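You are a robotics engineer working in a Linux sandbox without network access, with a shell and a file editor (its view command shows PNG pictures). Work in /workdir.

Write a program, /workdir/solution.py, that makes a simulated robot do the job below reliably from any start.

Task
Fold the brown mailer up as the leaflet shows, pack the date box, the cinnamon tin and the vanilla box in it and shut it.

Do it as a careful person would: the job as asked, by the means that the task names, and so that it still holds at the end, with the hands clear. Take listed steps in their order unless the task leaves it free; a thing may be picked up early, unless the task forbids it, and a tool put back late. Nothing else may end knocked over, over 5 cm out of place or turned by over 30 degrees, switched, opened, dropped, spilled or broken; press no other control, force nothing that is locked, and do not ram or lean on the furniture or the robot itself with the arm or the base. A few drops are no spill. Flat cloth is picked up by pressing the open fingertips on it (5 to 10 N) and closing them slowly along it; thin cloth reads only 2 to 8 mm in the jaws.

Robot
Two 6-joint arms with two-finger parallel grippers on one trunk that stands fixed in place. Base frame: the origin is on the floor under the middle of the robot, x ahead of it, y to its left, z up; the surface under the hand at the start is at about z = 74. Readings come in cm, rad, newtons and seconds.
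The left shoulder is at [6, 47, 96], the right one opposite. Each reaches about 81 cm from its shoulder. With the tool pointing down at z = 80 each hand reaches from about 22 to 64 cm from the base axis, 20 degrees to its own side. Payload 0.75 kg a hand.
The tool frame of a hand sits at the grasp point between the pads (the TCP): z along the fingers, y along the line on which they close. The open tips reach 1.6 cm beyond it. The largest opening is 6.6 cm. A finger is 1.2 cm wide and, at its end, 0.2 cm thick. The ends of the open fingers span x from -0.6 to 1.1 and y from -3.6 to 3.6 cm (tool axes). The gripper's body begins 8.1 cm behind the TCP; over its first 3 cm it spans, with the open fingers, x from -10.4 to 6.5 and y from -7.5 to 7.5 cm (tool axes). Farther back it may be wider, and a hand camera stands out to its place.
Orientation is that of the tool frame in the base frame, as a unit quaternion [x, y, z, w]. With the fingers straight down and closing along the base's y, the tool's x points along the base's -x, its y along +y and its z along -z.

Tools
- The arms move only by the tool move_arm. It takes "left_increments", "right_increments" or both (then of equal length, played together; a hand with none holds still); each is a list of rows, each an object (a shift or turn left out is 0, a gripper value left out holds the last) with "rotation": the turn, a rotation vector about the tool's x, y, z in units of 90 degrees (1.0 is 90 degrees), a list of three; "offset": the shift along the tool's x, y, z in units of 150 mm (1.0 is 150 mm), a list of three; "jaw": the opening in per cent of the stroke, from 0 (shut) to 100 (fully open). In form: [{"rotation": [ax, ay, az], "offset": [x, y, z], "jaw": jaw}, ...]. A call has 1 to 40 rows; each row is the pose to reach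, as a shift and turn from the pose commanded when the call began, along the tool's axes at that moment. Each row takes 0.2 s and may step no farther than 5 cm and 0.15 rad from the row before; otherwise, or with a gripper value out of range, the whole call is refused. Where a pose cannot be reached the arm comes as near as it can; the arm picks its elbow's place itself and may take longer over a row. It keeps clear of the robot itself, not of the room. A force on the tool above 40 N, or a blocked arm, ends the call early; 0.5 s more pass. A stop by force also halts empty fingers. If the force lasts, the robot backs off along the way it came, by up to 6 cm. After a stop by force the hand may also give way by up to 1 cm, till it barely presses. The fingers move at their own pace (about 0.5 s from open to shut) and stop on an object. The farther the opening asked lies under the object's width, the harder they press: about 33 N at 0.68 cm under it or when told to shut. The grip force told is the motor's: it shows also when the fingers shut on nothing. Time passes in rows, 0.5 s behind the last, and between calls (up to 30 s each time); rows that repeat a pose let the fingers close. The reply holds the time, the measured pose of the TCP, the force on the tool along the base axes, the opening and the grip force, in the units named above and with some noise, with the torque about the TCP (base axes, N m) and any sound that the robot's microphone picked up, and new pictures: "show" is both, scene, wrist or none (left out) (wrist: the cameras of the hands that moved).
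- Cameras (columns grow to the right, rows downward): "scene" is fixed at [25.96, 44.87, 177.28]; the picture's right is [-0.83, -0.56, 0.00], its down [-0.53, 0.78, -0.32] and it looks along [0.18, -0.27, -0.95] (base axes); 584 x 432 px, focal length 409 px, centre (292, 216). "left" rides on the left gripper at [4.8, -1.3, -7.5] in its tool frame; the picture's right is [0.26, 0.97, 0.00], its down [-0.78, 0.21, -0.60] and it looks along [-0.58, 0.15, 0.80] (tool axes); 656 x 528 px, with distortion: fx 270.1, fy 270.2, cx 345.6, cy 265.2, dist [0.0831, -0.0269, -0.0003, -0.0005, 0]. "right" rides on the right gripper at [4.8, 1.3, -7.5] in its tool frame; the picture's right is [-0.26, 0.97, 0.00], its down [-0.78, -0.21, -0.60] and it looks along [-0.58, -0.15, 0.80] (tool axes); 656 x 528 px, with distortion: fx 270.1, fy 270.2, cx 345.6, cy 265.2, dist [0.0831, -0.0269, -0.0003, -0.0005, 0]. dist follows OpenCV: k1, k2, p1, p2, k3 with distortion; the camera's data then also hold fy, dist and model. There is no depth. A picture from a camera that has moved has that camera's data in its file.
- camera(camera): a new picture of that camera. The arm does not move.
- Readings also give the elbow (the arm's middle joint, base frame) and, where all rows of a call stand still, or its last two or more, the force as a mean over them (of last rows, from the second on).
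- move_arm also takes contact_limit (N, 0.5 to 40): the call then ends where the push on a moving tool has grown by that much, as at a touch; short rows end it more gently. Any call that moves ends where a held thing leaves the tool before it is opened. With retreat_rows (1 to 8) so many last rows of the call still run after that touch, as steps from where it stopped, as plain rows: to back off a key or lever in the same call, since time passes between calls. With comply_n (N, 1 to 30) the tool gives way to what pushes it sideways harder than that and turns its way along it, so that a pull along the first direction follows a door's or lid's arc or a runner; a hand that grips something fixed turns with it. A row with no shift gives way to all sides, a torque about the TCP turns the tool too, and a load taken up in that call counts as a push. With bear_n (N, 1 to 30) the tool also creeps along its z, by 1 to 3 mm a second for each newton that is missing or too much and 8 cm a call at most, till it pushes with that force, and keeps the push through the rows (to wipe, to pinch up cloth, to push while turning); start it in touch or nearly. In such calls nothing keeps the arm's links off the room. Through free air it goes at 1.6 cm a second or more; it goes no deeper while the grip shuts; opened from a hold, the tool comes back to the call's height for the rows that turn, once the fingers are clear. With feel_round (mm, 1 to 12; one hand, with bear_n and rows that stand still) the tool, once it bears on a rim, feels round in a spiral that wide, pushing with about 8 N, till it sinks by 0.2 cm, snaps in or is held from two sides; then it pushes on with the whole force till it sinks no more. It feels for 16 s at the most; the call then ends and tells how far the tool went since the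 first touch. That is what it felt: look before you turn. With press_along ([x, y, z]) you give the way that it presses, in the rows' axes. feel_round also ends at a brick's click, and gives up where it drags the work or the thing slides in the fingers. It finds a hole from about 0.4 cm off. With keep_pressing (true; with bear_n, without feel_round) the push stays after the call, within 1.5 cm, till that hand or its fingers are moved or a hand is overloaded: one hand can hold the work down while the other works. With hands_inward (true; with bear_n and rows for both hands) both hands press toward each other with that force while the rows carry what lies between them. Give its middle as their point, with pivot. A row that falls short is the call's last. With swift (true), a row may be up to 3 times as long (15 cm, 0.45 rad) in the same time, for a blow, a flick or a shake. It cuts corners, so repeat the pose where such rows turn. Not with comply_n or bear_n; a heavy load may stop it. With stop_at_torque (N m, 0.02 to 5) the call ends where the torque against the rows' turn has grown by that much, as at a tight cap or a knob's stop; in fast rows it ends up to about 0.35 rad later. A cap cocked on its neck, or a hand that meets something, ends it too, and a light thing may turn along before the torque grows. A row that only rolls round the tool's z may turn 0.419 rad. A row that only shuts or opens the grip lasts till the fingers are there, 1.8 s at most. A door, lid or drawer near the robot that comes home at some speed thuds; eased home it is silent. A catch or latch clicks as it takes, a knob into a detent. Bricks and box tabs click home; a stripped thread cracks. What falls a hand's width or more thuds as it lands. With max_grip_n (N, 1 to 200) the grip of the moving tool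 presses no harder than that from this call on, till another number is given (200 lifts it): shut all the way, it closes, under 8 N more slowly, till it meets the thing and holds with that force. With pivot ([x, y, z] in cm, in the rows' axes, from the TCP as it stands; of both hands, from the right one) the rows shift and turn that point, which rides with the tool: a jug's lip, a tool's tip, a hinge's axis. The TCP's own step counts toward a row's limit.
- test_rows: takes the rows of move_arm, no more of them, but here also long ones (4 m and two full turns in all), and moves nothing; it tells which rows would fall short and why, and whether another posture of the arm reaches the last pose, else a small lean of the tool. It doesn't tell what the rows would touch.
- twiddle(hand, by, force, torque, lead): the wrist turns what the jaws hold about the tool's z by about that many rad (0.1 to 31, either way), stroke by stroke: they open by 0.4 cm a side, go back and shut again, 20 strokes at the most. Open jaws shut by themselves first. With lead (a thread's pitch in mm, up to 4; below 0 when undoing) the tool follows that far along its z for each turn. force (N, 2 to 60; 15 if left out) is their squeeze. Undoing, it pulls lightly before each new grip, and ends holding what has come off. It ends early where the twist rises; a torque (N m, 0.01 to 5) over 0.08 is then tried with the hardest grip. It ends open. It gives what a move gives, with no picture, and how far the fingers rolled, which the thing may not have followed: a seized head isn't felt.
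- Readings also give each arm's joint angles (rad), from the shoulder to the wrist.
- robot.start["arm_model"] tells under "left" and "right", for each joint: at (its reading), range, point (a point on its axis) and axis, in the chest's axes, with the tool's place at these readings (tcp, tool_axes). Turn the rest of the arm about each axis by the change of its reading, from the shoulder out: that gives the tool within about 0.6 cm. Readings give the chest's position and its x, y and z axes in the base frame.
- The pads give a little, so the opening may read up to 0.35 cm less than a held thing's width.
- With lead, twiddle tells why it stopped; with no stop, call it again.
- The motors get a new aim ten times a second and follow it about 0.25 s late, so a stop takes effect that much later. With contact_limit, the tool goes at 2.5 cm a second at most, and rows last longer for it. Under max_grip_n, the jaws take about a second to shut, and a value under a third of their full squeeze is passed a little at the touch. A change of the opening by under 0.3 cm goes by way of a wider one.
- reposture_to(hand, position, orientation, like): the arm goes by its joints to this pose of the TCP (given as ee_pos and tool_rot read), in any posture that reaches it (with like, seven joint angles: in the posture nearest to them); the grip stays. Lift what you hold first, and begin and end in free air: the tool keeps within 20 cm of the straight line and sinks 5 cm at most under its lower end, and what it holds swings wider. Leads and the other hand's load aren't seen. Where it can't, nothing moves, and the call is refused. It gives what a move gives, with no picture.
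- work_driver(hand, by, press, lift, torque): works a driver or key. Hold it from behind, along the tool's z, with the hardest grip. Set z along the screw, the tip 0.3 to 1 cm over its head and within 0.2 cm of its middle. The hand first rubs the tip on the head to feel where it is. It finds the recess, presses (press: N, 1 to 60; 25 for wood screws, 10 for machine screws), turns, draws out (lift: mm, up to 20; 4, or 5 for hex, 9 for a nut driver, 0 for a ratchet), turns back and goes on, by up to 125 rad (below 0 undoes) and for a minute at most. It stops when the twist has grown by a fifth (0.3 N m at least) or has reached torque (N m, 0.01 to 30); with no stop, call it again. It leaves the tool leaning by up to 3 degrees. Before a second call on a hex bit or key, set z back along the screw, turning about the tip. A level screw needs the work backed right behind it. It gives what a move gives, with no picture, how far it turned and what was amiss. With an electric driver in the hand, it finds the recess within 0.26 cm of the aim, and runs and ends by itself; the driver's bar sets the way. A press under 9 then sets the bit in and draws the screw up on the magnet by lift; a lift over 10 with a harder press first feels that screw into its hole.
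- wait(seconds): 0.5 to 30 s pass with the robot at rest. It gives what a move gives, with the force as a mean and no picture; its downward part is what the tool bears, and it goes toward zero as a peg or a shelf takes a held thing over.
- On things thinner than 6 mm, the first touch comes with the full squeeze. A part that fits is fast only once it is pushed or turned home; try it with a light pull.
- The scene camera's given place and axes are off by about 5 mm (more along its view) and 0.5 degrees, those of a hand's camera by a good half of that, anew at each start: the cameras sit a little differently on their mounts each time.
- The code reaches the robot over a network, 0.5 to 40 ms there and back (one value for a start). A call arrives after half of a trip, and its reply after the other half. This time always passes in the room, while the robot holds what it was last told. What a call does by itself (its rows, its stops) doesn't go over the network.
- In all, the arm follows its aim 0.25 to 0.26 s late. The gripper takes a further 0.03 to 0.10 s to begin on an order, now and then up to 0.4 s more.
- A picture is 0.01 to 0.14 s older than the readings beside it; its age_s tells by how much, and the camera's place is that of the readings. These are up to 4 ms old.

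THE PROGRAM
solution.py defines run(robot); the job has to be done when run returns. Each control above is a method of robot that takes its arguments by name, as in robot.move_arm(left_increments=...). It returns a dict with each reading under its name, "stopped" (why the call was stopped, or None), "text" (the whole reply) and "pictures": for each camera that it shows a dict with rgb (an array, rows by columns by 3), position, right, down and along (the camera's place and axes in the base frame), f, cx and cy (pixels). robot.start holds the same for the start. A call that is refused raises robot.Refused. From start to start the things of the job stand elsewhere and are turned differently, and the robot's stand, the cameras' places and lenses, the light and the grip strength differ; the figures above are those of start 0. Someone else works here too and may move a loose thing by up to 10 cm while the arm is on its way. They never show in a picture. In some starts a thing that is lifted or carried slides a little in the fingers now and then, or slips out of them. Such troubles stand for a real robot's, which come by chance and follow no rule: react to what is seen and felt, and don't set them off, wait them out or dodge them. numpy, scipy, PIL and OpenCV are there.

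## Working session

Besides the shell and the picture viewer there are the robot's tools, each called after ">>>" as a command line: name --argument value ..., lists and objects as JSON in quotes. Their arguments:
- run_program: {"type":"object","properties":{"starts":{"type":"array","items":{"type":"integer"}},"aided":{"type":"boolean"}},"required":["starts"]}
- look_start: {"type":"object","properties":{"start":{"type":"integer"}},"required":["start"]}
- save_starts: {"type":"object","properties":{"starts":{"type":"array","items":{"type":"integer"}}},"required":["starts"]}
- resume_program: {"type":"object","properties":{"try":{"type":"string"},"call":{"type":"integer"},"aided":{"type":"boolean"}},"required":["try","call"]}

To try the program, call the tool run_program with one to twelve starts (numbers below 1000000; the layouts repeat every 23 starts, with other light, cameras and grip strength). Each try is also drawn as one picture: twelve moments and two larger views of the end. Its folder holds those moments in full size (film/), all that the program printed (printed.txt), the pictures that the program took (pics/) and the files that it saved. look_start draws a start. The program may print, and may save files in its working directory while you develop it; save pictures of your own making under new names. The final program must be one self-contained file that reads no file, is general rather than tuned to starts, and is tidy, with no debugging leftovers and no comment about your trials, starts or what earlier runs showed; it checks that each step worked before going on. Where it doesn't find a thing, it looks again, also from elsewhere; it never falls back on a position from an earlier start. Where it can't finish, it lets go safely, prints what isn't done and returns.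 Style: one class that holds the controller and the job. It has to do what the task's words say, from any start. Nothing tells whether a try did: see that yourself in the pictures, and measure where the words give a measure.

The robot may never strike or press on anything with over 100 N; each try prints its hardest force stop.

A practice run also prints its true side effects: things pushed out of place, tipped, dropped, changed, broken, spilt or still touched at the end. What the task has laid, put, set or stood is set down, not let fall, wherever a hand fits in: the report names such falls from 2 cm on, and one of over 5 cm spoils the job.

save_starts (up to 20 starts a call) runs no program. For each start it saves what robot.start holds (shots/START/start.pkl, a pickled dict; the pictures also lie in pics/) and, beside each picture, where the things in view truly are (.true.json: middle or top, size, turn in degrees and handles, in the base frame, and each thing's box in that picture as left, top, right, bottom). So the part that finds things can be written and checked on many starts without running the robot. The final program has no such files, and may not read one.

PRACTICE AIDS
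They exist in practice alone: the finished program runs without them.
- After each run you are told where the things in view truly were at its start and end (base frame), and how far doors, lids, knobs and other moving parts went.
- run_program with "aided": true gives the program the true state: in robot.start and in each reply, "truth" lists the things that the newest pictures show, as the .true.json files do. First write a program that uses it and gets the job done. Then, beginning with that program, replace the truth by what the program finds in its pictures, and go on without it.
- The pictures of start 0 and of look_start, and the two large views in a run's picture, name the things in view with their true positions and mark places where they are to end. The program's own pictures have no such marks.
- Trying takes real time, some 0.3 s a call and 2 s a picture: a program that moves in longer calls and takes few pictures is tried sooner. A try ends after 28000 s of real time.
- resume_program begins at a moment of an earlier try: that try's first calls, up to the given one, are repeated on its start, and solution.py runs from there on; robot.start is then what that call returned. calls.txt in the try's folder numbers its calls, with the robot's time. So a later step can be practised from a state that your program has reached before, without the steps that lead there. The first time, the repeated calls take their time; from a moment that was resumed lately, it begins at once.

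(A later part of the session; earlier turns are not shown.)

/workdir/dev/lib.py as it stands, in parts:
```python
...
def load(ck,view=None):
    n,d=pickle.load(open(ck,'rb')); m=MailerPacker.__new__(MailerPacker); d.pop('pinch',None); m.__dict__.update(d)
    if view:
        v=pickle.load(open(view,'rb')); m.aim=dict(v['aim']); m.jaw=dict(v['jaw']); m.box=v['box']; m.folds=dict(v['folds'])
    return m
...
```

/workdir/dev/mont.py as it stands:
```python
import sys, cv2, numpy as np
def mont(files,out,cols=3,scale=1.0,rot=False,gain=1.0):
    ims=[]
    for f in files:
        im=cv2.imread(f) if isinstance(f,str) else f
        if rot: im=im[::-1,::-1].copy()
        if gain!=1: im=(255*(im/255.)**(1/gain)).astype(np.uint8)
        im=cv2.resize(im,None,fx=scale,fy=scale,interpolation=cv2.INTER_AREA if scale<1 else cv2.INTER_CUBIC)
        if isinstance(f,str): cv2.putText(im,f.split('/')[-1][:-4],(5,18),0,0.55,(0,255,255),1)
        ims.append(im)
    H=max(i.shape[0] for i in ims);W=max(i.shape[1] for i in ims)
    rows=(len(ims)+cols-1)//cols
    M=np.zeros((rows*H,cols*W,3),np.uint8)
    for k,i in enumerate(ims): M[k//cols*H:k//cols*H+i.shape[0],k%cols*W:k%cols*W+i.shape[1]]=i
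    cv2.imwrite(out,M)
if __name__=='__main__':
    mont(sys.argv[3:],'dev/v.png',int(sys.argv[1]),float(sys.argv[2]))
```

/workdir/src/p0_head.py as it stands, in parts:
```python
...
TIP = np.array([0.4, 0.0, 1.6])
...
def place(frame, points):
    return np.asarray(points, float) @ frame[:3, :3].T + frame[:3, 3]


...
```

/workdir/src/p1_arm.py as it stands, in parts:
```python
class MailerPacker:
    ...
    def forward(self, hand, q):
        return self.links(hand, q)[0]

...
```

```bash
cd /workdir; cat src/p7_job.py dev/harness.py dev/lib.py dev/build.py dev/show.py
```

```text
    # ------------------------------------------------------------------------------------ the side walls

    def begin(self, hand, plans, margin=0.8, things=None):
        """Goes to the start of the first plan that the arm can follow, and returns its further steps."""
        for plan in self.vetted(hand, plans, things, margin):
            self.travel(hand, plan["chain"][0])
            self.move(hand, jaw=plan["steps"][0][1])
            return plan["steps"][1:]
        raise RuntimeError(f"the {hand} hand cannot get to its work")

    def withdraw(self, hand, back=7):
        self.move(hand, self.aimed(hand) @ shift((0, 0, -back)))

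    def fold_ear(self, side, wall):
        """Creases an ear so far that it springs back to a right angle."""
        ear = f"{side} {wall} ear"
        steps = self.begin("left", self.ear_push_plans(side, wall, 148), -1.0)
        self.follow("left", steps, step=1.2, hold=1)
        self.robot.wait(seconds=12)
        self.follow("left", [(frame, jaw, {ear: state[ear]}) for frame, jaw, state in steps[-2:3:-1]], step=1.5)
        self.withdraw("left")
        self.folds[ear] = 90
        self.observe()

    def raise_flap(self, side):
        """Has the right hand lift the mailer, slips a left finger under a side's flap and creases it upward."""
        outer, resting, holding = f"{side} outer", dict(self.folds, box=self.box), self.aimed("right")
        self.move("right", shift(3.5 * UP) @ holding, step=1, hold=1)
        self.box = shift(2 * UP) @ self.box
        self.park("left")
        self.observe()
        steps = self.begin("left", self.flap_plans(side), 0)
        self.follow("left", steps[:1], step=1.5)
        self.follow("left", steps[1:4], step=0.8, hold=1)
        self.move("right", holding, push=-15 * UP, step=1, hold=1)
        self.assume(resting)
        steps = next(self.vetted("left", self.flap_plans(side), margin=-1))["steps"]
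        self.follow("left", steps[5:], step=1, hold=1)
        self.robot.wait(seconds=6)
        self.follow("left", steps[-2:5:-1], step=1.5)
        self.withdraw("left")
        self.folds[outer] = 42
        self.park("left")
        self.observe()

    def heard(self, sound):
        return sum(line.count(sound) for line in self.reply["text"].splitlines() if line.startswith("heard"))

    def roll_side(self, side):
        """Rolls a side's inner wall over the ears and works its tabs into their slots."""
        sign = SIDE[side]
        steps = self.begin("left", self.roll_plans(side), -0.5)
        self.follow("left", steps[:6], step=1.2)
        self.follow("left", steps[6:13], step=0.8, hold=1)
        upright = self.aimed("left")[:3, :3]
        inward = np.sign(upright[:, 1] @ self.box[:3, 0]) * -sign

        def straddling(height, gap, lean=0):
            frame = pose(upright, place(self.box, (10.47 * sign, -1, height)))
            return turn(self.box[:3, 1], sign * lean, frame[:3, 3]) @ frame @ shift((0, inward * gap / 2, 0) - TIP)

        self.drive({"left": [(straddling(3.4, 3), np.zeros(3), 3), (straddling(3.5, 2), np.zeros(3), 2)]}, 0.45)
        self.move("left", straddling(3.6, 1.5), jaw=0, step=0.4, hold=3)
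        clicks = 0
        for lean, jaw in ((4, 0), (-6, 0), (-12, 0), (-17, 0), (-12, 2.2), (-2, 1.7), (-2, 0), (-14, 0)):
            self.move("left", straddling(3.6, 0.9, lean), jaw=jaw, step=0.4, hold=2)
            clicks += self.heard("click")
            self.note("left", f"lean {lean} clicks {clicks} " + self.ang("left", "Router", "Rtop", "Rinner", "front", "back"))
            if clicks > 1:
                break
        self.move("left", straddling(3.6, 0.8), step=0.4, hold=1)
        self.assume({f"{side} outer": 90, f"{side} top": 80, f"{side} inner": 100})

    def turn_round(self, station):
        """Carries the mailer by the wall that the left hand holds to a station, turning it counter-clockwise."""
        start = np.array([*self.box[:2, 3], np.arctan2(self.box[1, 0], self.box[0, 0])])
        states = [{"box": on_table(*np.add(spot, (3 * np.sin(np.pi * k / 18), 0, 0)))}
                  for k, spot in enumerate(np.linspace(start, (*station[:2], np.radians(station[2])), 19))]
        self.follow("left", self.holding_steps("left", "floor", states[1:]), step=2.0, hold=1)

    def fold_wing(self, hand, side):
        """Creases a wing so far that it springs back to a right angle."""
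        wing, inward, toward = f"{side} wing", 90 + 90 * SIDE[side], -SIDE[side]
        states = [{wing: angle, "lid": lid} for angle, lid in zip(np.linspace(self.folds[wing], 152, 9),
                                                                 (0, 10, 14, 14, 14, 12, 8, 4, 0))]
        facings = [((inward - 10 * toward, 65, roll), (inward + 30 * toward, 65, roll)) for roll in (0, 180, 90, -90)]
        steps = self.begin(hand, self.push_plans(wing, (14.3 * SIDE[side], 20.7), states, facings, 3.0), 0.5)
        for k in range(0,10,2):
            self.follow(hand, steps[k:k+2], step=1.2, hold=1); self.note(hand,'wing %d '%steps[k+1][2][wing]+self.ang('scene','Rwing','Lwing','lid','back'))
        self.robot.wait(seconds=12)
        self.follow(hand, [(frame, jaw, {wing: state[wing]}) for frame, jaw, state in steps[-2:3:-1]], step=1.5)
        self.withdraw(hand)
        self.assume({wing: 90, "lid": 0})
        self.observe()

    # ------------------------------------------------------------------------------------------ packing

    def packing_steps(self, name):
        """The right hand's steps that lower a good on to the stack in the mailer."""
        below = itertools.takewhile(lambda other: other != name, GOODS)
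        height = CARD + sum(GOODS[other][2] for other in below) + 0.55
        frame = self.box @ tool((0.2 if GOODS[name][0] > 12 else 1.3, -0.4, height), 0, PACKING_TILT)
        return [(shift(rise * UP) @ frame, GOODS[name][1] + 0.8, {}) for rise in (10.5 - height, 1.0, 0)]

    def pack(self, name, spot):
        """Takes a good from where it lies and sets it down in the mailer."""
        width = GOODS[name][1]
        frames = [spot @ tool((0, 0, 0.55), heading, PACKING_TILT) for heading in (0, 180)]
        frames.sort(key=lambda frame: -frame[:3, 2] @ (spot[:3, 3] - self.shoulder["right"]))
        plans = [{"steps": [(shift(rise * UP) @ frame, min(width + 2.4, STROKE), {}) for rise in (9, 2.5, 0)]} for frame in frames]
        steps = self.begin("right", plans, 0.5, self.surroundings("right")[len(self.clutter):])
        self.follow("right", steps[:1])
        self.follow("right", steps[1:], step=0.8, hold=1)
        self.move("right", jaw=0, hold=4)
        self.note("right", "gripped")
        lowering = [(frame, 0, {}) for frame, *_ in self.packing_steps(name)]
        self.move("right", shift(9 * UP) @ self.aimed("right"), step=1.5)
        self.follow("right", lowering[:1], step=2.0)
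        self.follow("right", lowering[1:2], step=1.2, hold=1)
        self.follow("right", lowering[2:], step=0.4, hold=1)
        self.note("right", "down")
        self.move("right", jaw=width + 0.8, hold=2)
        self.move("right", shift(2 * UP) @ lowering[0][0], step=1.5)


# ======== development harness (not part of the final program) ========
import pickle, base64, zlib, time, traceback
np.set_printoptions(precision=2, suppress=True, linewidth=200)
def short(n): return n.replace('brown mailer ','').replace('right ','R').replace('left ','L').replace(' wall','').replace('wall ','').replace('lid wing','wing').replace('tuck ','').replace(' ','')
def yaw_of(T): return np.degrees(np.arctan2(T[1,0],T[0,0]))
LOG=[]
NAMES={'front wall':'front','back wall':'back','lid':'lid','tuck flap':'flap',**{f'{d} {a}':f'{d} {b}' for d in HANDS for a,b in (('front ear','front ear'),('back ear','back ear'),('outer wall','outer'),('wall top','top'),('inner wall','inner'),('lid wing','wing'))}}
MID={'floor':(0,0),'front':(0,-9.78),'back':(0,9.82),'lid':(0,19.45),'flap':(0,28.8),**{f'{d} {a}':(SIDE[d]*u,v) for d in HANDS for a,u,v in (('outer',14,0),('top',17.98,0),('inner',21.91,0),('front ear',12.76,-9.68),('back ear',12.76,9.68),('wing',11.9,19.48))}}
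class Spy:
    def __init__(s,robot,n=0): s.r=robot; s.n=n; s.start=robot.start; s.Refused=robot.Refused; s.truth={}; s.new={}; s.sounds=[]
    def __getattr__(s,name):
        if name.startswith('__'): raise AttributeError(name)
        def f(**kw):
            r=getattr(s.r,name)(**kw); s.n+=1
            if r.get('truth'): s.new={t['name']:t for t in r['truth']}; s.truth.update(s.new)
            if r.get('stopped'): print('   [%d] STOPPED'%s.n,r['stopped'])
            for l in r['text'].split('\n'):
                if 'sound' in l.lower() or 'heard' in l or 'click' in l or 'thud' in l or 'out of reach' in l: print('   [%d]'%s.n,l[:150])
            return r
        return f
class Dev(MailerPacker):
    def play(s,orders,options):
        r=MailerPacker.play(s,orders,options)
        if not r:
            for h in orders: LOG.append((s.robot.n,h,s.sent[h],s.joints(h)-s.zero[h],np.r_[s.reply[h+'_wrist_force'],s.reply[h+'_wrist_torque']],s.way[h].copy(),s.push[h].copy(),s.aim[h]-s.zero[h]))
        return r
    def ang(s,cam,*names):
        v=s.look(cam); s.keep(v); T={short(n):t for n,t in s.robot.new.items()}
        return ' '.join('%s=%.1f'%(n,T[n]['now']) if n in T else n+'=?' for n in names)
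    def note(s,h,tag,tip=TIP): s.rep(h,tag,tip)
    def true_state(s):
        T={('floor' if n=='brown mailer' else NAMES.get(n[13:])):t for n,t in s.robot.new.items() if n.startswith('brown mailer')}; T.pop(None,None)
        folds=dict(s.folds,**{n:t['now'] for n,t in T.items() if 'now' in t}); F=panel_frames(folds)
        def known(n): return n in ('floor',None) or (n in T and known(PANELS[n][0]))
        ns=[n for n in T]; W=np.array([1 if known(n) else 0.15 for n in ns])[:,None]
        P=np.array([place(F[n],(*MID[n],0.15)) for n in ns]); Q=np.array([T[n]['centre'] for n in ns])+(0,0,0.04)
        B0=np.linalg.inv(s.fix)@s.box if hasattr(s,'fix') else s.box
        x=least_squares(lambda x:np.r_[(W*(place(B0@nudge(x),P)-Q)).ravel(),0.01*x[:3],0.1*x[3:]],np.zeros(6)).x
        return B0@nudge(x),folds
    def observe(s,tag='',cam='scene'):
        s.see(tag,cam); B,s.folds=s.true_state()
        if not hasattr(s,'fix'): s.fix=s.box@np.linalg.inv(B)
        s.box=s.fix@B
        b=s.robot.truth.get('goods board')
        if b and len(s.clutter)==0:
            g=np.array([(x,y,z) for x in np.linspace(-.5,.5,11)*b['size'][0] for y in np.linspace(-.5,.5,13)*b['size'][1] for z in (1.6,)])
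            s.clutter=balls(place(s.fix@on_table(*b['centre'][:2],np.radians(b['yaw'])),g))
    def ck(s,name):
        d={k:v for k,v in s.__dict__.items() if k not in ('robot','sightings','reply') and not k.startswith('_')}
        d['reply']={k:v for k,v in s.reply.items() if k not in ('pictures','arm_model','truth')}
        pickle.dump((s.robot.n,d),open('ck_%s.pkl'%name,'wb')); print('== ck',name,'call',s.robot.n,'t=%.0f'%s.reply['clock'])
    def see(s,tag='',cam='scene'):
        v=s.look(cam); T=s.robot.new; o=''
        if hasattr(s,'fix') and sum(n.startswith('brown') for n in T)>2:
            D=np.linalg.inv(s.box)@s.fix@s.true_state()[0]; o='| box off %s %s'%(D[:3,3].round(1),np.degrees(Rotation.from_matrix(D[:3,:3]).as_rotvec()).round())
        print('   [%d]'%s.robot.n,tag,' '.join('%s=%.0f'%(short(n),t['now']) for n,t in sorted(T.items()) if 'now' in t and abs(t['now'])>1.5),o)
        s.keep(v,tag); return v
    def keep(s,v,tag=''):
        pickle.dump(dict(view={k:x for k,x in v.items() if k!='log'},box=s.box,folds=dict(s.folds),truth=dict(s.robot.truth),new=list(s.robot.new),aim={h:s.joints(h) for h in HANDS},jaw=dict(s.jaw),tag=tag),open('v%03d.pkl'%s.robot.n,'wb'))
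    def rep(s,h,tag='',tip=TIP):
        B=np.linalg.inv(s.box); a=place(B@s.here(h),tip); b=place(B@s.aimed(h),tip)
        print('   [%d]'%s.robot.n,tag,h[0],'tip',a,'err',a-b,'F',B[:3,:3]@np.array(s.reply[h+'_wrist_force']),'w',s.reply[h+'_width'])
def run(robot):
    if CK:
        n,d=pickle.loads(zlib.decompress(base64.b64decode(CK))); m=Dev.__new__(Dev); d.pop('pinch',None); m.__dict__.update(d); m.robot=Spy(robot,n)
    else: m=Dev(Spy(robot))
    try: experiment(m)
    except Exception: print(''.join(traceback.format_exc().splitlines(True)[-7:]))
    pickle.dump(LOG,open('log.pkl','wb'))
import sys,pickle,json,glob,time,os
import numpy as np
np.set_printoptions(precision=2,suppress=True,linewidth=200)
SRC=''.join(open(f).read() for f in sorted(glob.glob('/workdir/src/p[0-8]*.py')))
exec(compile(SRC,'src','exec'))
sys.path.insert(0,'/workdir/dev')
from mont import mont
class Fake:
    def __init__(s,i):
        s.start=pickle.load(open(f'/workdir/shots/{i}/start.pkl','rb')); s.pics=dict(s.start['pictures'])
        s.truth={t['name']:t for c in ('left','right','scene') for t in json.load(open(glob.glob(f'/workdir/shots/{i}/pics/*{c}.true.json')[0]))['things']}
    def camera(s,camera): return {'pictures':{camera:s.pics[camera]}}
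def yaw_of(T): return np.degrees(np.arctan2(T[1,0],T[0,0]))

def load(ck,view=None):
    n,d=pickle.load(open(ck,'rb')); m=MailerPacker.__new__(MailerPacker); d.pop('pinch',None); m.__dict__.update(d)
    if view:
        v=pickle.load(open(view,'rb')); m.aim=dict(v['aim']); m.jaw=dict(v['jaw']); m.box=v['box']; m.folds=dict(v['folds'])
    return m
def why(m,hand,plans,things=None,n=12):
    things=m.surroundings(hand) if things is None else things
    k=0
    for plan in plans:
        path,jaws,states=zip(*plan['steps']); touch=plan.get('touch',()); rest=[x for x in PANELS if x not in touch]
        for q in ([plan['from']] if 'from' in plan else m.postures(hand,path[0])):
            ch=m.track(hand,q,path,99,9)[1:]; lw=m.leeway(ch)
            if lw<0.03:
                if lw>-0.6: L=np.minimum(ch-LOW,HIGH-ch); i,j=np.unravel_index(L.argmin(),L.shape); print('  lee %.2f step %d joint %d swing %.2f'%(lw,i,j,np.abs(np.diff(ch,axis=0)).max(initial=0)))
                continue
            c=[m.clearance(hand,q,j,np.vstack([things,m.card_points(f,rest)]),m.card_points(f,touch)) for q,j,f in zip(ch,jaws,states)]
            print('z',path[-1][:3,2],'lee %.2f'%lw,'clear',np.round(c,1)); k+=1
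        if k>=n: break
def layout(i):
    f=Fake(i); m=MailerPacker(f); t=f.truth; b=t.get('brown mailer') or t.get('brown mailer inside')
    m.box=on_table(*b['centre'][:2],np.radians(b['yaw'])); b=t.get('goods board')
    if b is None:
        c=t['cinnamon tin']; b=dict(centre=c['centre'],yaw=c['yaw'])
    g=np.array([(x,y,1.6) for x in np.linspace(-9.5,9.5,11) for y in np.linspace(-12.5,12.5,13)]+[(x,y,3.2) for x in np.linspace(-6,6,7) for y in np.linspace(-10.5,10.5,11)])
    m.clutter=balls(place(on_table(*b['centre'][:2],np.radians(b['yaw'])),g)); return m
def where(B): return '(%.0f %.0f %.0f)'%(*B[:2,3],yaw_of(B))
def showlog(run,ck,a,b,tip=TIP,hand=None,box=None):
    m=load(ck); B=np.linalg.inv(m.box if box is None else box)
    for n,h,sent,q,w,way,push,aim in pickle.load(open(run+'/log.pkl','rb')):
        if a<=n<=b and hand in (None,h):
            T=B@m.forward(h,q+m.zero[h]); A=B@m.forward(h,aim+m.zero[h])
            print(n,h[0],'tip',place(T,tip),'aim',place(A,tip),'F',(B[:3,:3]@w[:3]).round(1),'push',(B[:3,:3]@push).round(1),'y',T[:3,1].round(1))
class Dry(MailerPacker):
    """offline stand-in: plays nothing, the arm is where it is aimed"""
    def play(s,orders,options):
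        for h in orders: s.sent[h]=orders[h][-1][0]
    def swing(s,h,g): s.aim[h]=g; s.sent[h]=s.forward(h,g)
    def joints(s,h): return s.aim[h] if hasattr(s,'aim') else MailerPacker.joints(s,h)
    def rep(s,h,tag='',tip=None): print('rep',h,tag)
    def see(s,tag='',cam=''): pass
    def observe(s,tag='',cam=''): print('observe',tag)
    def ck(s,n): print('ck',n)
    note=rep
class Mute:
    def wait(s,**k): pass
def dry(exp,ck,view=None,prep=None):
    m=load(ck,view); m.__class__=Dry; m.robot=Mute(); g=dict(globals()); exec(open(exp).read(),g)
    if prep: prep(m)
    g['experiment'](m); return m
def culprit(m,hand,plan,things=None):
    """nearest thing per step"""
    things=m.surroundings(hand) if things is None else things
    path,jaws,states=zip(*plan['steps']); touch=plan.get('touch',())
    ch=max((m.track(hand,q,path,99,9)[1:] for q in m.postures(hand,path[0])),key=m.leeway); out=[]
    for q,j,s in zip(ch,jaws,states):
        c={n:(m.clearance(hand,q,j,NOTHING,m.card_points(s,[n])) if n in touch else m.clearance(hand,q,j,m.card_points(s,[n]),balls(np.array([[500,0,0]])))) for n in PANELS}
        c['things']=m.clearance(hand,q,j,things,balls(np.array([[500,0,0]]))); c['none']=m.clearance(hand,q,j,NOTHING,balls(np.array([[500,0,0]])))-1e-6
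        n=min(c,key=c.get); out.append('%s %.1f'%(n.replace('left ','L').replace('right ','R'),c[n]))
    return 'lee %.2f '%m.leeway(ch)+' | '.join(out)
def margin_of(m,hand,plan,things=None,floor=-9):
    things=m.surroundings(hand) if things is None else things
    path,jaws,states=zip(*plan['steps']); touch=plan.get('touch',()); rest=[x for x in PANELS if x not in touch]
    ch=max((m.track(hand,q,path,99,9)[1:] for q in m.postures(hand,path[0])),key=m.leeway); lw=m.leeway(ch)
    if lw<0.03: return -9,lw
    w=9
    for q,j,f in list(zip(ch,jaws,states))[::-1]:
        w=min(w,m.clearance(hand,q,j,np.vstack([things,m.card_points(f,rest)]),m.card_points(f,touch)))
        if w<floor: break
    return w,lw
Dry.ang=lambda s,*a:''
Dry.heard=lambda s,x:2
import sys,glob,pickle,base64,zlib,os
# usage: build.py experiment.py [checkpoint.pkl]   |   build.py final
os.chdir('/workdir')
src=''.join(open(f).read() for f in sorted(glob.glob('src/p[0-8]*.py')))
if sys.argv[1]=='final': out=src+open('src/p9_run.py').read()
else:
    ck=''
    if len(sys.argv)>2:
        b=open(sys.argv[2],'rb').read(); ck=base64.b64encode(zlib.compress(b)).decode(); print('resume: try',os.path.dirname(sys.argv[2]),'call',pickle.loads(b)[0])
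    out=src+open('dev/harness.py').read()+open(sys.argv[1]).read()+'\nCK=%r\n'%ck
compile(out,'solution.py','exec'); open('solution.py','w').write(out)
# show.py RUN calls... [crop l t r b] [scale]
import sys,pickle,numpy as np,cv2
def show(run,calls,crop=None,k=1,cols=3,out='/workdir/dev/v.png',gain=1.0):
    ims=[]
    for c in calls:
        d=pickle.load(open(f'{run}/v{c:03d}.pkl','rb')); im=d['view']['rgb']
        if crop: im=im[crop[1]:crop[3],crop[0]:crop[2]]
        im=cv2.resize(np.clip(im*gain,0,255).astype(np.uint8),None,fx=k,fy=k,interpolation=cv2.INTER_CUBIC).copy()
        cv2.putText(im,str(c),(4,16),0,0.55,(255,255,0),2); ims.append(im)
    H=max(i.shape[0] for i in ims); W=max(i.shape[1] for i in ims)
    ims=[np.pad(i,((0,H-i.shape[0]),(0,W-i.shape[1]),(0,0))) for i in ims]
    while len(ims)%cols and len(ims)>cols: ims.append(ims[0]*0)
    cv2.imwrite(out,np.vstack([np.hstack(ims[i:i+cols]) for i in range(0,len(ims),cols)])[...,::-1])
if __name__=='__main__':
    a=sys.argv
    show(a[1],[int(x) for x in a[2].split(',')],eval(a[3]) if len(a)>3 else None,float(a[4]) if len(a)>4 else 1,int(a[5]) if len(a)>5 else 3)
```

```bash
cd /workdir; for e in 16 17 18 23 24 25; do echo "#### e$e"; cat dev/e$e.py; done; ls runs/049_start1; tail -32 runs/049_start1/printed.txt
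```

```text
#### e16
def experiment(m):
    E='left back ear'; goal=on_table(41,28,np.radians(-106)); N=10
    boxes=between(m.box,goal,np.linalg.norm(goal[:3,3]-m.box[:3,3])/9.99,9)
    states=[{'back':a,E:np.interp(a,(0,70),(45,0)),'box':boxes[k]} for k,a in enumerate(np.linspace(10,90,N))]
    G=np.linalg.inv(m.panel(E))@m.aimed('left')
    m.follow('left',m.holding_steps('left',E,states),step=1.5,hold=1); m.rep('left','90'); m.observe('up'); m.ck('up')
    K=m.approach('right',m.ramp_plans()); m.move('right',jaw=0); m.follow('right',K['steps'][1:2],step=1.5,hold=1); m.rep('right','ramp')
    S=m.held_steps(E,G,[m.creased(a) for a in (90,100,110,120,130,140,150,158,165,171,176)])
    for p,j,s in S:
        f=np.interp(s['back'],(90,176),(5,15))
        m.follow('left',[(p,j,dict(s,push=f*m.panel('back',s)[:3,2]*(1,1,1) if s['back']>125 else -f*UP))],step=0.8,hold=1)
        if s['back']>115: m.rep('left','%.0f'%s['back']); m.see()
    m.robot.wait(seconds=14); m.see(); m.rep('right','ramp'); m.ck('hard')
    m.follow('left',S[:-1][::-1],step=1,hold=1); m.see()
    m.follow('right',K['steps'][:1]); m.park('right'); m.observe('90'); m.ck('creased')
    m.let_go('left',4,6); m.observe('free')
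#### e17
def ears(m,h,top=150):
    for wall in ('back','front'):
        ear=f'{h} {wall} ear'
        P=next(m.vetted(h,m.ear_push_plans(h,wall,top),margin=-1.0)); m.travel(h,P['chain'][0]); m.move(h,jaw=0); S=P['steps']
        m.follow(h,S[1:6],step=1.2,hold=1)
        m.follow(h,S[6:],step=1.2,hold=1); m.rep(h,'top'); m.robot.wait(seconds=12); m.see()
        m.follow(h,[(p,j,{ear:s[ear]}) for p,j,s in S[5:-1][::-1]],step=1.5); m.move(h,m.aimed(h)@shift((0,0,-7))); m.folds[ear]=90; m.observe('ear done')
def experiment(m):
    E='left back ear'; goal=on_table(36,23,np.radians(-98)); m.folds[E]=0
    m.box=on_table(*m.box[:2,3],np.radians(yaw_of(m.box)))
    m.follow('left',m.holding_steps('left',E,m.carry_states(m.box,goal)),step=1.5,hold=1)
    R=55
    states=[{'box':m.rocked(w),E:np.interp(w,(20,90),(0,45))} for w in np.linspace(0,R,6)[1:]]
    m.follow('left',m.holding_steps('left',E,states),step=1.5,hold=1); m.rep('left','rocked'); m.observe('rocked'); m.ck('rocked')
    tilt=np.degrees(np.arccos(m.box[2,2]))
    then=[{'front':91*k,'box':m.rocked(-tilt*k)} for k in np.linspace(0,1,7)[1:]]
    S=m.pinch('right',m.pinch_plans('front',[(7.3,-10.6)],[135,125],then,6.6),m.clutter); m.rep('right','pinched'); m.see()
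    m.let_go('left',4,6); m.park('left')
    m.follow('right',S[:3],step=1.5,hold=1); m.rep('right','half'); m.see()
    m.follow('right',S[3:],step=1.5,hold=1); m.move('right',push=-12*UP,hold=1); m.rep('right','down'); m.observe('held'); m.ck('held')
    ears(m,'left'); m.ck('ears')
#### e18
def experiment(m):
    h='left'; flat=m.box; A=m.aimed('right'); m.move('right',shift(3.5*UP)@A,step=1,hold=1); m.box=shift(2*UP)@m.box; m.park('left'); m.observe('lifted')
    P=next(m.vetted(h,m.flap_plans(h),margin=0)); m.travel(h,P['chain'][0]); S=P['steps']; m.follow('left',S[1:2],step=1.5); m.follow('left',S[2:5],step=0.8,hold=1); m.rep('left','under'); m.see()
    m.move('right',A,push=-15*UP,step=1,hold=1); m.box=flat; m.folds['front']=91; m.folds['left outer']=0
    S=next(m.vetted('left',m.flap_plans('left'),margin=-1))['steps']; m.see('lowered')
    m.follow('left',S[5:8],step=1,hold=1); m.rep('left','45'); m.see()
    m.follow('left',S[8:],step=1,hold=1); m.rep('left','85'); m.see(); m.see('','left'); m.ck('raised')
    m.robot.wait(seconds=6)
    m.follow(h,S[6:-1][::-1],step=1.5,hold=1); m.move(h,m.aimed(h)@shift((0,0,-7))); m.park(h); m.observe('sprung'); m.ck('sprung')
    P=next(m.vetted(h,m.roll_plans(h),margin=-0.5)); m.travel(h,P['chain'][0]); S=P['steps']; m.move(h,jaw=0)
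    m.follow(h,S[1:7],step=1.2,hold=1); m.rep(h,'up'); m.see(); m.ck('stood')
    for k in range(7,16):
        m.follow(h,S[k:k+1],step=0.8,hold=1)
        if k>=9: m.rep(h,'roll %d'%S[k][2]['left top']); m.see('',h)
    m.move(h,jaw=0,hold=4); m.rep(h,'shut'); m.see('',h); m.see(); m.ck('squeezed')
    m.let_go(h,4,8); m.see('',h); m.park(h); m.observe('after'); m.ck('rolled')
#### e23
def experiment(m):
    m.folds['left wing']=13
    F=lambda z:m.box@tool((-9.98,-1,z),90,0,180)
    for roll in (0,180):
        P={'steps':[(m.box@tool((-9.98,-1,z),90,0,roll),4,{}) for z in (12,3.6)],'touch':['left outer','left top','left inner','left front ear','left back ear']}
        print(roll,[p['chain'][-1] for p in m.vetted('left',[P],margin=-0.5)],(np.linalg.inv(m.box)@P['steps'][0][0])[:3,0])
    plans=[{'steps':[(m.box@tool((-9.98,-1,z),90,0,roll),4,{}) for z in (12,3.6)],'touch':['left outer','left top','left inner','left front ear','left back ear']} for roll in (0,180)]
    S=m.begin('left',plans,-0.5); m.follow('left',S,step=1.5); m.move('left',jaw=0,hold=4); m.rep('left','wall')
    m.move('right'); m.let_go('right',4,7); m.park('right'); m.observe('held by left'); m.ck('left')
    m.turn_round((35,18,64)); m.observe('turned'); m.ck('turned')
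    m.let_go('left',4,8); m.park('left'); m.observe('free')
    m.pinch('right',m.pinch_plans('front',[(-4,-11)],(60,50,70))); m.rep('right','pinched')
    m.move('right',push=-12*UP,hold=1); m.observe('held'); m.ck('held')
    m.fold_ear('right','back'); m.fold_ear('right','front'); m.ck('ears')
    m.raise_flap('right'); m.ck('sprung')
    m.roll_side('right'); m.see(); m.ck('locked')
    m.let_go('left',4,8); m.park('left'); m.observe('done'); m.ck('rolled')
#### e24
def experiment(m):
    m.follow('right',[(p,j,dict(s,push=-14*UP)) for p,j,s in m.holding_steps('right','front',[{'front':90.5}])],step=0.5,hold=1); m.observe('upright')
    m.roll_side('right'); m.see(); m.ck('locked')
    m.let_go('left',4,8); m.park('left'); m.observe('done'); m.ck('rolled')
    m.move('right'); m.let_go('right',4,7); m.park('right'); m.observe('free'); m.ck('free')
#### e25
def experiment(m):
    m.fold_wing('left','right'); m.ck('wing1'); m.park('left')
    m.follow('right',m.holding_steps('right','front',m.carry_states(m.box,on_table(32,13,np.radians(66)))),step=1.5,hold=1)
    m.let_go('right',4,7); m.park('right'); m.observe('station'); m.ck('station')
    for name in GOODS:
        t=m.robot.truth[name]; spot=m.fix@shift((0,0,t['foot_top_z'][0]-TABLE))@on_table(*t['centre'][:2],np.radians(t['yaw']))
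        m.pack(name,spot); m.see('','right'); t=m.robot.truth[name]; print(name,place(np.linalg.inv(m.box)@m.fix,t['centre']),t['yaw'],t['tilt'])
    m.park('right'); m.observe('packed'); m.ck('packed')
    m.pinch('left',m.pinch_plans('front',[(0,-11),(3,-11)],(90,110,70))); m.move('left',push=-12*UP,hold=1); m.observe('held')
    m.fold_wing('right','left'); m.park('right'); m.ck('wing2')
    m.move('left'); m.let_go('left',4,7); m.park('left'); m.observe('free'); m.ck('free')
calls.txt
ck_free.pkl
ck_packed.pkl
ck_station.pkl
ck_wing1.pkl
ck_wing2.pkl
film
film.png
log.pkl
pics
printed.txt
solution.py
v336.pkl
v338.pkl
v340.pkl
v342.pkl
v344.pkl
v348.pkl
v357.pkl
v370.pkl
v383.pkl
v396.pkl
v399.pkl
v406.pkl
v413.pkl
v415.pkl
v417.pkl
v419.pkl
v421.pkl
v425.pkl
v433.pkl
   [338] wing 38 Rwing=27.8 Lwing=? lid=? back=91.1 l tip [13.44  2.81 14.02] err [ 0.05  0.1  -0.09] F [0.93 3.94 1.5 ] w 0.02
   [340] wing 76 Rwing=77.3 Lwing=? lid=7.8 back=? l tip [10.65  0.88 13.84] err [-0.1   0.1   0.04] F [0.48 3.49 0.6 ] w 0.02
   [342] wing 114 Rwing=122.1 Lwing=? lid=2.1 back=? l tip [ 7.42  1.63 14.33] err [-0.01  0.1  -0.06] F [ 1.43  1.61 -0.9 ] w 0.02
   [344] wing 152 Rwing=166.4 Lwing=? lid=-4.8 back=? l tip [ 4.7   4.85 14.6 ] err [-0.12  0.21 -0.27] F [ 0.73 -4.34 -1.5 ] w 0.02
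   [348]  back=91 front=88 Lfrontear=90 Linner=100 Lwing=13 Louter=90 Ltop=79 Rinner=99 Rwing=100 Rtop=80 | box off [ 0. -0. -0.] [-0. -0. -0.]
== ck wing1 call 348 t=517
   [357] station Rbackear=90 Rwing=100 Router=90 Rtop=80 | box off [ 0.3 -0.1  0. ] [-0. -0. -1.]
== ck station call 357 t=528
   [363] gripped r tip [-17.34 -30.09   1.98] err [-0.05  0.41 -0.09] F [-3.62  1.83  2.9 ] w 4.92
   [367] down r tip [ 2.38 -0.58  3.36] err [ 1.08 -0.18  2.51] F [-5.48  0.82 12.8 ] w 4.92
   [370]  back=90 front=83 Ltop=79 Rbackear=90 Rfrontear=90 Rinner=99 Rwing=100 Router=90 Rtop=80 | box off [-1.2  1.4  0. ] [ 0. -0. -7.]
date box [ 2.23 -0.35  1.09] -116.0 0
   [376] gripped r tip [-25.86 -30.18   1.96] err [-0.03  0.06 -0.11] F [-0.05  1.74  2.9 ] w 4.38
   [380] down r tip [ 1.26 -0.39  2.64] err [-0.04  0.01  0.09] F [-1.39 -0.11  2.3 ] w 4.38
   [383]  back=89 front=83 Ltop=79 Rbackear=90 Rfrontear=90 Rinner=99 Rwing=100 Router=90 Rtop=80 | box off [-1.3  1.   0. ] [ 0. -0. -6.]
cinnamon tin [ 1.29 -0.48  2.79] -115.0 0
   [389] gripped r tip [-33.77 -29.96   2.05] err [-0.25 -0.04 -0.02] F [-0.91  1.22  2.2 ] w 2.82
   [393] down r tip [ 0.09 -0.22  4.17] err [-0.11  0.18  0.02] F [-4.08 -0.49  3.  ] w 2.82
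   [396]  back=89 front=83 Ltop=79 Rbackear=90 Rfrontear=90 Rinner=99 Rwing=100 Router=90 Rtop=80 | box off [-1.3  1.   0. ] [ 0. -0. -6.]
vanilla box [ 0.27 -0.19  4.39] -116.0 0
   [399] packed Rbackear=90 Rwing=100 Rtop=80 | box off [-1.3  1.1 -0. ] [-1. -1. -6.]
== ck packed call 399 t=597
   [406] held back=89 front=84 Linner=100 Ltop=79 Rbackear=90 Rfrontear=90 Rinner=99 Rwing=100 Router=90 Rtop=80 | box off [0.  0.7 0.1] [ 1.  1. -0.]
   [413] wing 12 Rwing=99.6 Lwing=? lid=-0.7 back=89.1 r tip [-14.37   5.8   14.59] err [-0.08  0.06 -0.12] F [ 1.94  2.01 -1.8 ] w 0.01
   [415] wing 47 Rwing=99.6 Lwing=52.2 lid=6.3 back=91.1 r tip [-12.78   0.79  13.79] err [ 0.1  -0.37  0.09] F [-0.13  3.09  0.4 ] w 0.01
   [417] wing 82 Rwing=99.6 Lwing=83.0 lid=5.1 back=91.1 r tip [-10.09  -0.3   13.74] err [ 0.15 -0.02  0.37] F [-3.64 -0.    2.4 ] w 0.01
   [419] wing 117 Rwing=? Lwing=116.1 lid=-2.2 back=91.0 r tip [-7.02  0.98 14.36] err [0.17 0.32 0.31] F [-4.09 -0.98  1.6 ] w 0.01
   [421] wing 152 Rwing=? Lwing=147.7 lid=-6.6 back=88.3 r tip [-4.91  4.16 14.74] err [-0.08  0.56 -0.  ] F [-3.42 -2.45  0.7 ] w 0.01
   [425]  back=88 front=84 Linner=100 Lwing=89 Ltop=79 Rbackear=90 Rfrontear=90 Rinner=99 Router=90 Rtop=80 | box off [ 0.1  0.  -0. ] [ 0. -0.  0.]
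== ck wing2 call 427 t=641
   [433] free Rbackear=90 Rwing=100 Rtop=80 | box off [ 0.   0.1 -0. ] [ 0. -0. -0.]
== ck free call 433 t=648
```

```bash
cd /workdir; python3 dev/show.py runs/049_start1 370,433 None 1.2 2; ls start0 start0/pics
```

```text
start0:
pics

start0/pics:
000_left.json
000_left.png
000_right.json
000_right.png
000_scene.json
000_scene.png
```

View /workdir/dev/v.png

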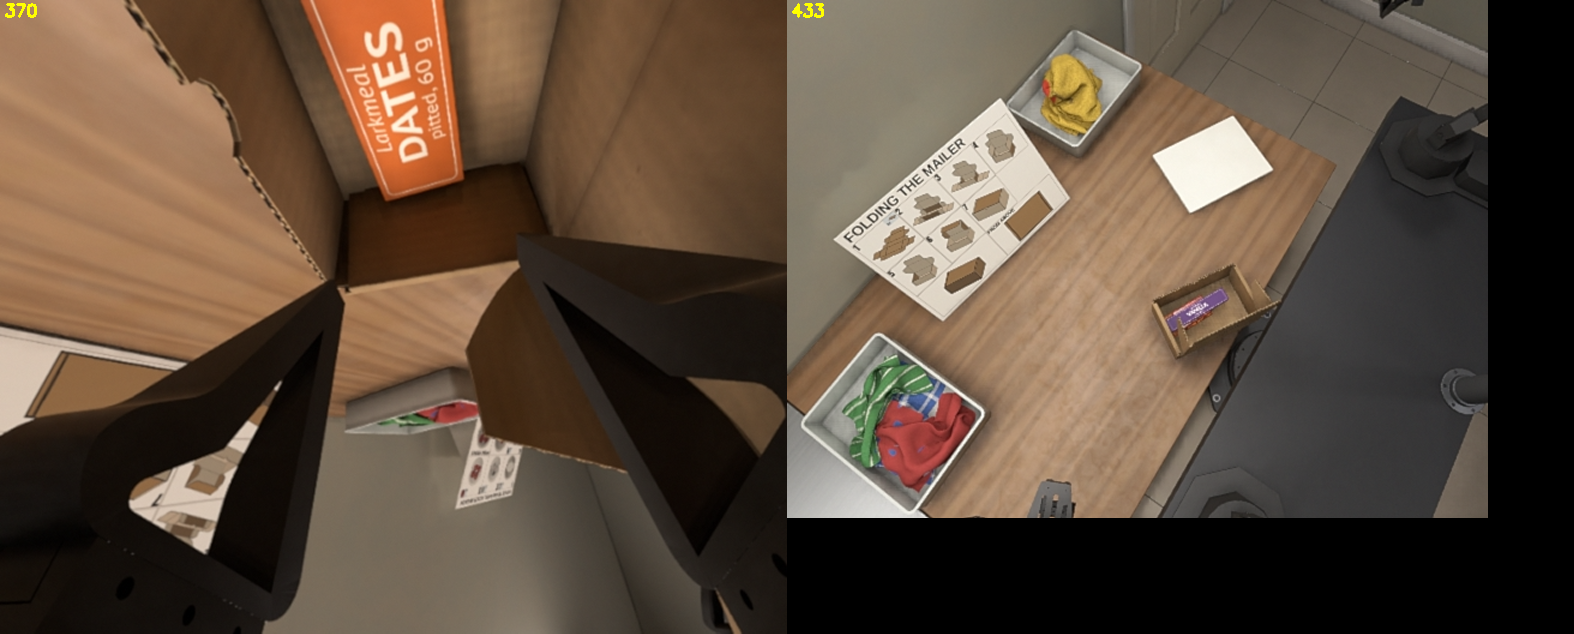

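View /workdir/runs/049_start1/film.png

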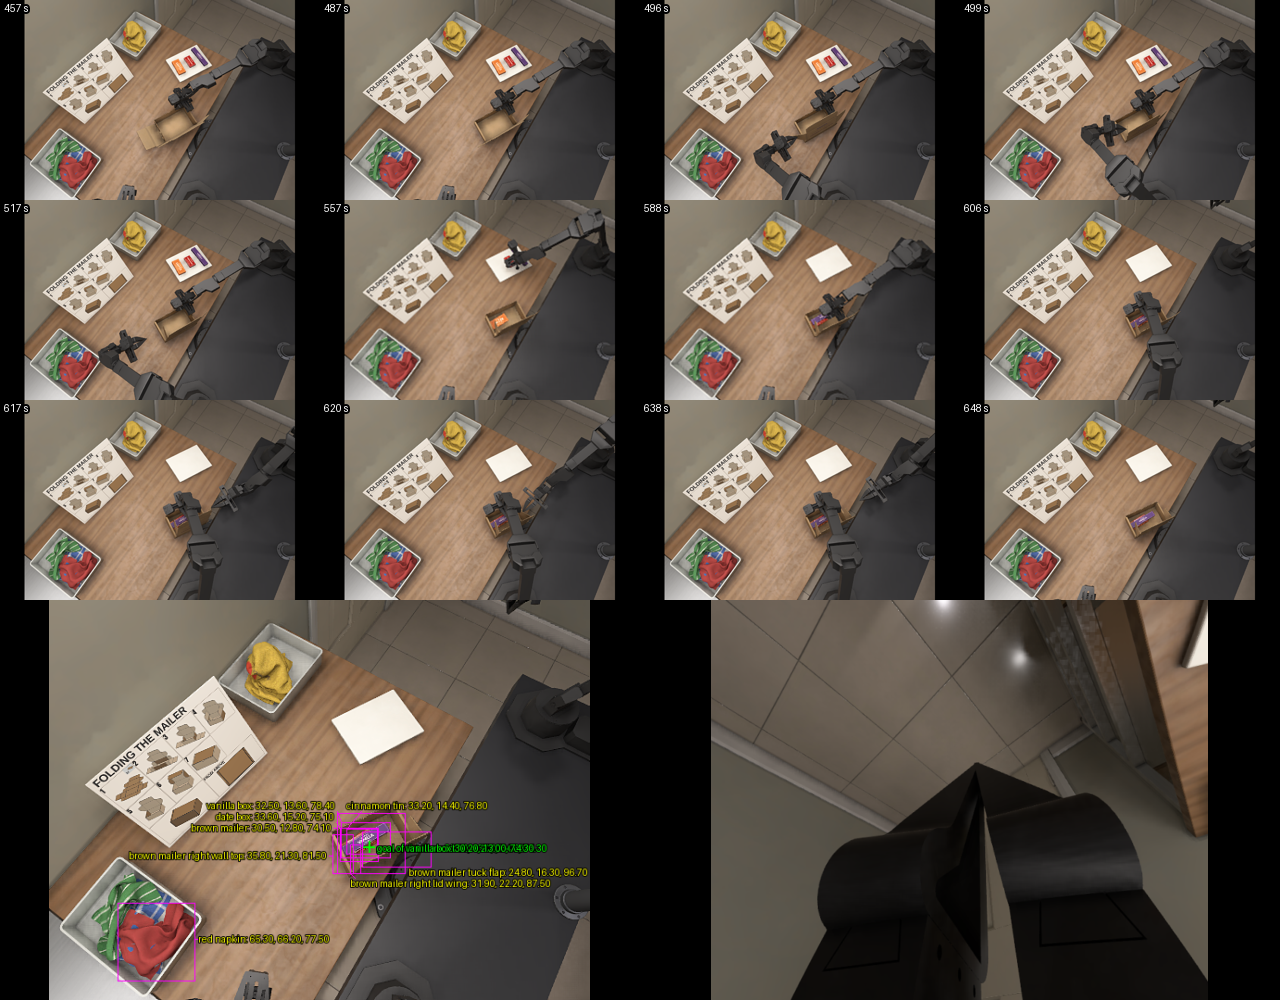

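```bash
cd /workdir/dev; python3 -c "
from lib import *
m=load('../runs/049_start1/ck_station.pkl'); B=np.linalg.inv(m.box)
for n,h,sent,q,w,way,push,aim in pickle.load(open('../runs/049_start1/log.pkl','rb')):
    if 364<=n<=369 or 378<=n<=381 or 392<=n<=393:
        T=B@m.forward(h,q+m.zero[h]); A=B@m.forward(h,aim+m.zero[h])
        print(n,'tip',place(T,TIP),'aim',place(A,TIP),'dq',np.degrees(q-aim).round(1),'q',q,'F',(B[:3,:3]@w[:3]).round(1),'T',(B[:3,:3]@w[3:]).round(2))
"
```

```text
364 tip [-17.14 -30.23  10.51] aim [-17.3  -30.52  11.07] dq [ 0.3  0.7 -0.3  0.2  0.   0.1] q [ 0.76  0.74  1.18 -0.5   1.15  1.57] F [-0.3  0.5 -2.5] T [ 0.01 -0.05  0.05]
365 tip [ 1.13 -0.42 10.6 ] aim [ 1.3  -0.42 10.5 ] dq [-0.  -0.6  1.   0.2 -0.4 -0. ] q [ 1.15  0.92  0.84 -0.    0.9   0.1 ] F [-5.5  0.3  0. ] T [-0.03 -0.06 -0.04]
366 tip [ 1.88 -0.53  3.51] aim [ 1.3  -0.4   1.85] dq [-0.  -1.1 -0.6 -0.4  0.3 -0.3] q [ 1.15  1.03  0.87 -0.02  0.73  0.1 ] F [-6.1 -0.5 11.8] T [-0.47  0.43 -0.06]
367 tip [ 2.38 -0.58  3.36] aim [ 1.3  -0.4   0.85] dq [-0.  -1.4 -1.3 -0.6  0.2 -0.2] q [ 1.15  1.04  0.85 -0.02  0.71  0.1 ] F [-5.5  0.8 12.8] T [-0.63  0.52 -0.08]
368 tip [ 2.4  -0.62  3.32] aim [ 1.3  -0.4   0.85] dq [-0.  -1.4 -1.3 -0.8  0.1 -0.1] q [ 1.15  1.04  0.85 -0.02  0.71  0.1 ] F [-4.2  0.1 12.3] T [-0.58  0.47 -0.04]
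369 tip [ 1.2  -0.5  12.04] aim [ 1.3  -0.43 12.5 ] dq [-0.   0.3  0.1 -0.1  0.   0.1] q [ 1.15  0.92  0.79 -0.01  0.95  0.1 ] F [ 0.2 -0.4 -1.1] T [-0.01 -0.08 -0.05]
378 tip [ 1.23 -0.54 10.6 ] aim [ 1.3  -0.42 10.5 ] dq [-0.  -0.2  0.2 -0.2  0.1  0.1] q [ 1.15  0.92  0.83 -0.01  0.9   0.1 ] F [-4.6  0.4 -0.9] T [-0.04  0.01 -0.01]
379 tip [ 1.16 -0.4   3.39] aim [ 1.3  -0.4   3.55] dq [-0.  -0.1  0.5  0.2 -0.2 -0.4] q [ 1.15  1.02  0.89 -0.    0.75  0.1 ] F [-0.9 -0.1  1. ] T [0.01 0.04 0.01]
380 tip [ 1.26 -0.39  2.64] aim [ 1.3  -0.4   2.55] dq [-0.  -0.3  0.4  0.3 -0.3 -0.5] q [ 1.15  1.03  0.89 -0.    0.73  0.1 ] F [-1.4 -0.1  2.3] T [0.03 0.11 0.02]
381 tip [ 1.18 -0.31  2.37] aim [ 1.3  -0.4   2.55] dq [ 0.1 -0.1  0.4  0.  -0.3 -0.4] q [ 1.15  1.04  0.89 -0.01  0.73  0.1 ] F [-2.6 -0.4  1.3] T [ 0.02 -0.01  0.06]
392 tip [ 0.07 -0.13  5.24] aim [ 0.2  -0.4   5.15] dq [ 0.2 -0.2  0.2  0.4  0.2 -0.4] q [ 1.15  0.94  0.98 -0.    0.74  0.1 ] F [0.9 0.1 1.9] T [-0.    0.03  0.02]
393 tip [ 0.09 -0.22  4.17] aim [ 0.2  -0.4   4.15] dq [ 0.2 -0.1  0.1  0.   0.3  0. ] q [ 1.15  0.96  0.98 -0.01  0.72  0.11] F [-4.1 -0.5  3. ] T [0.04 0.05 0.04]
```

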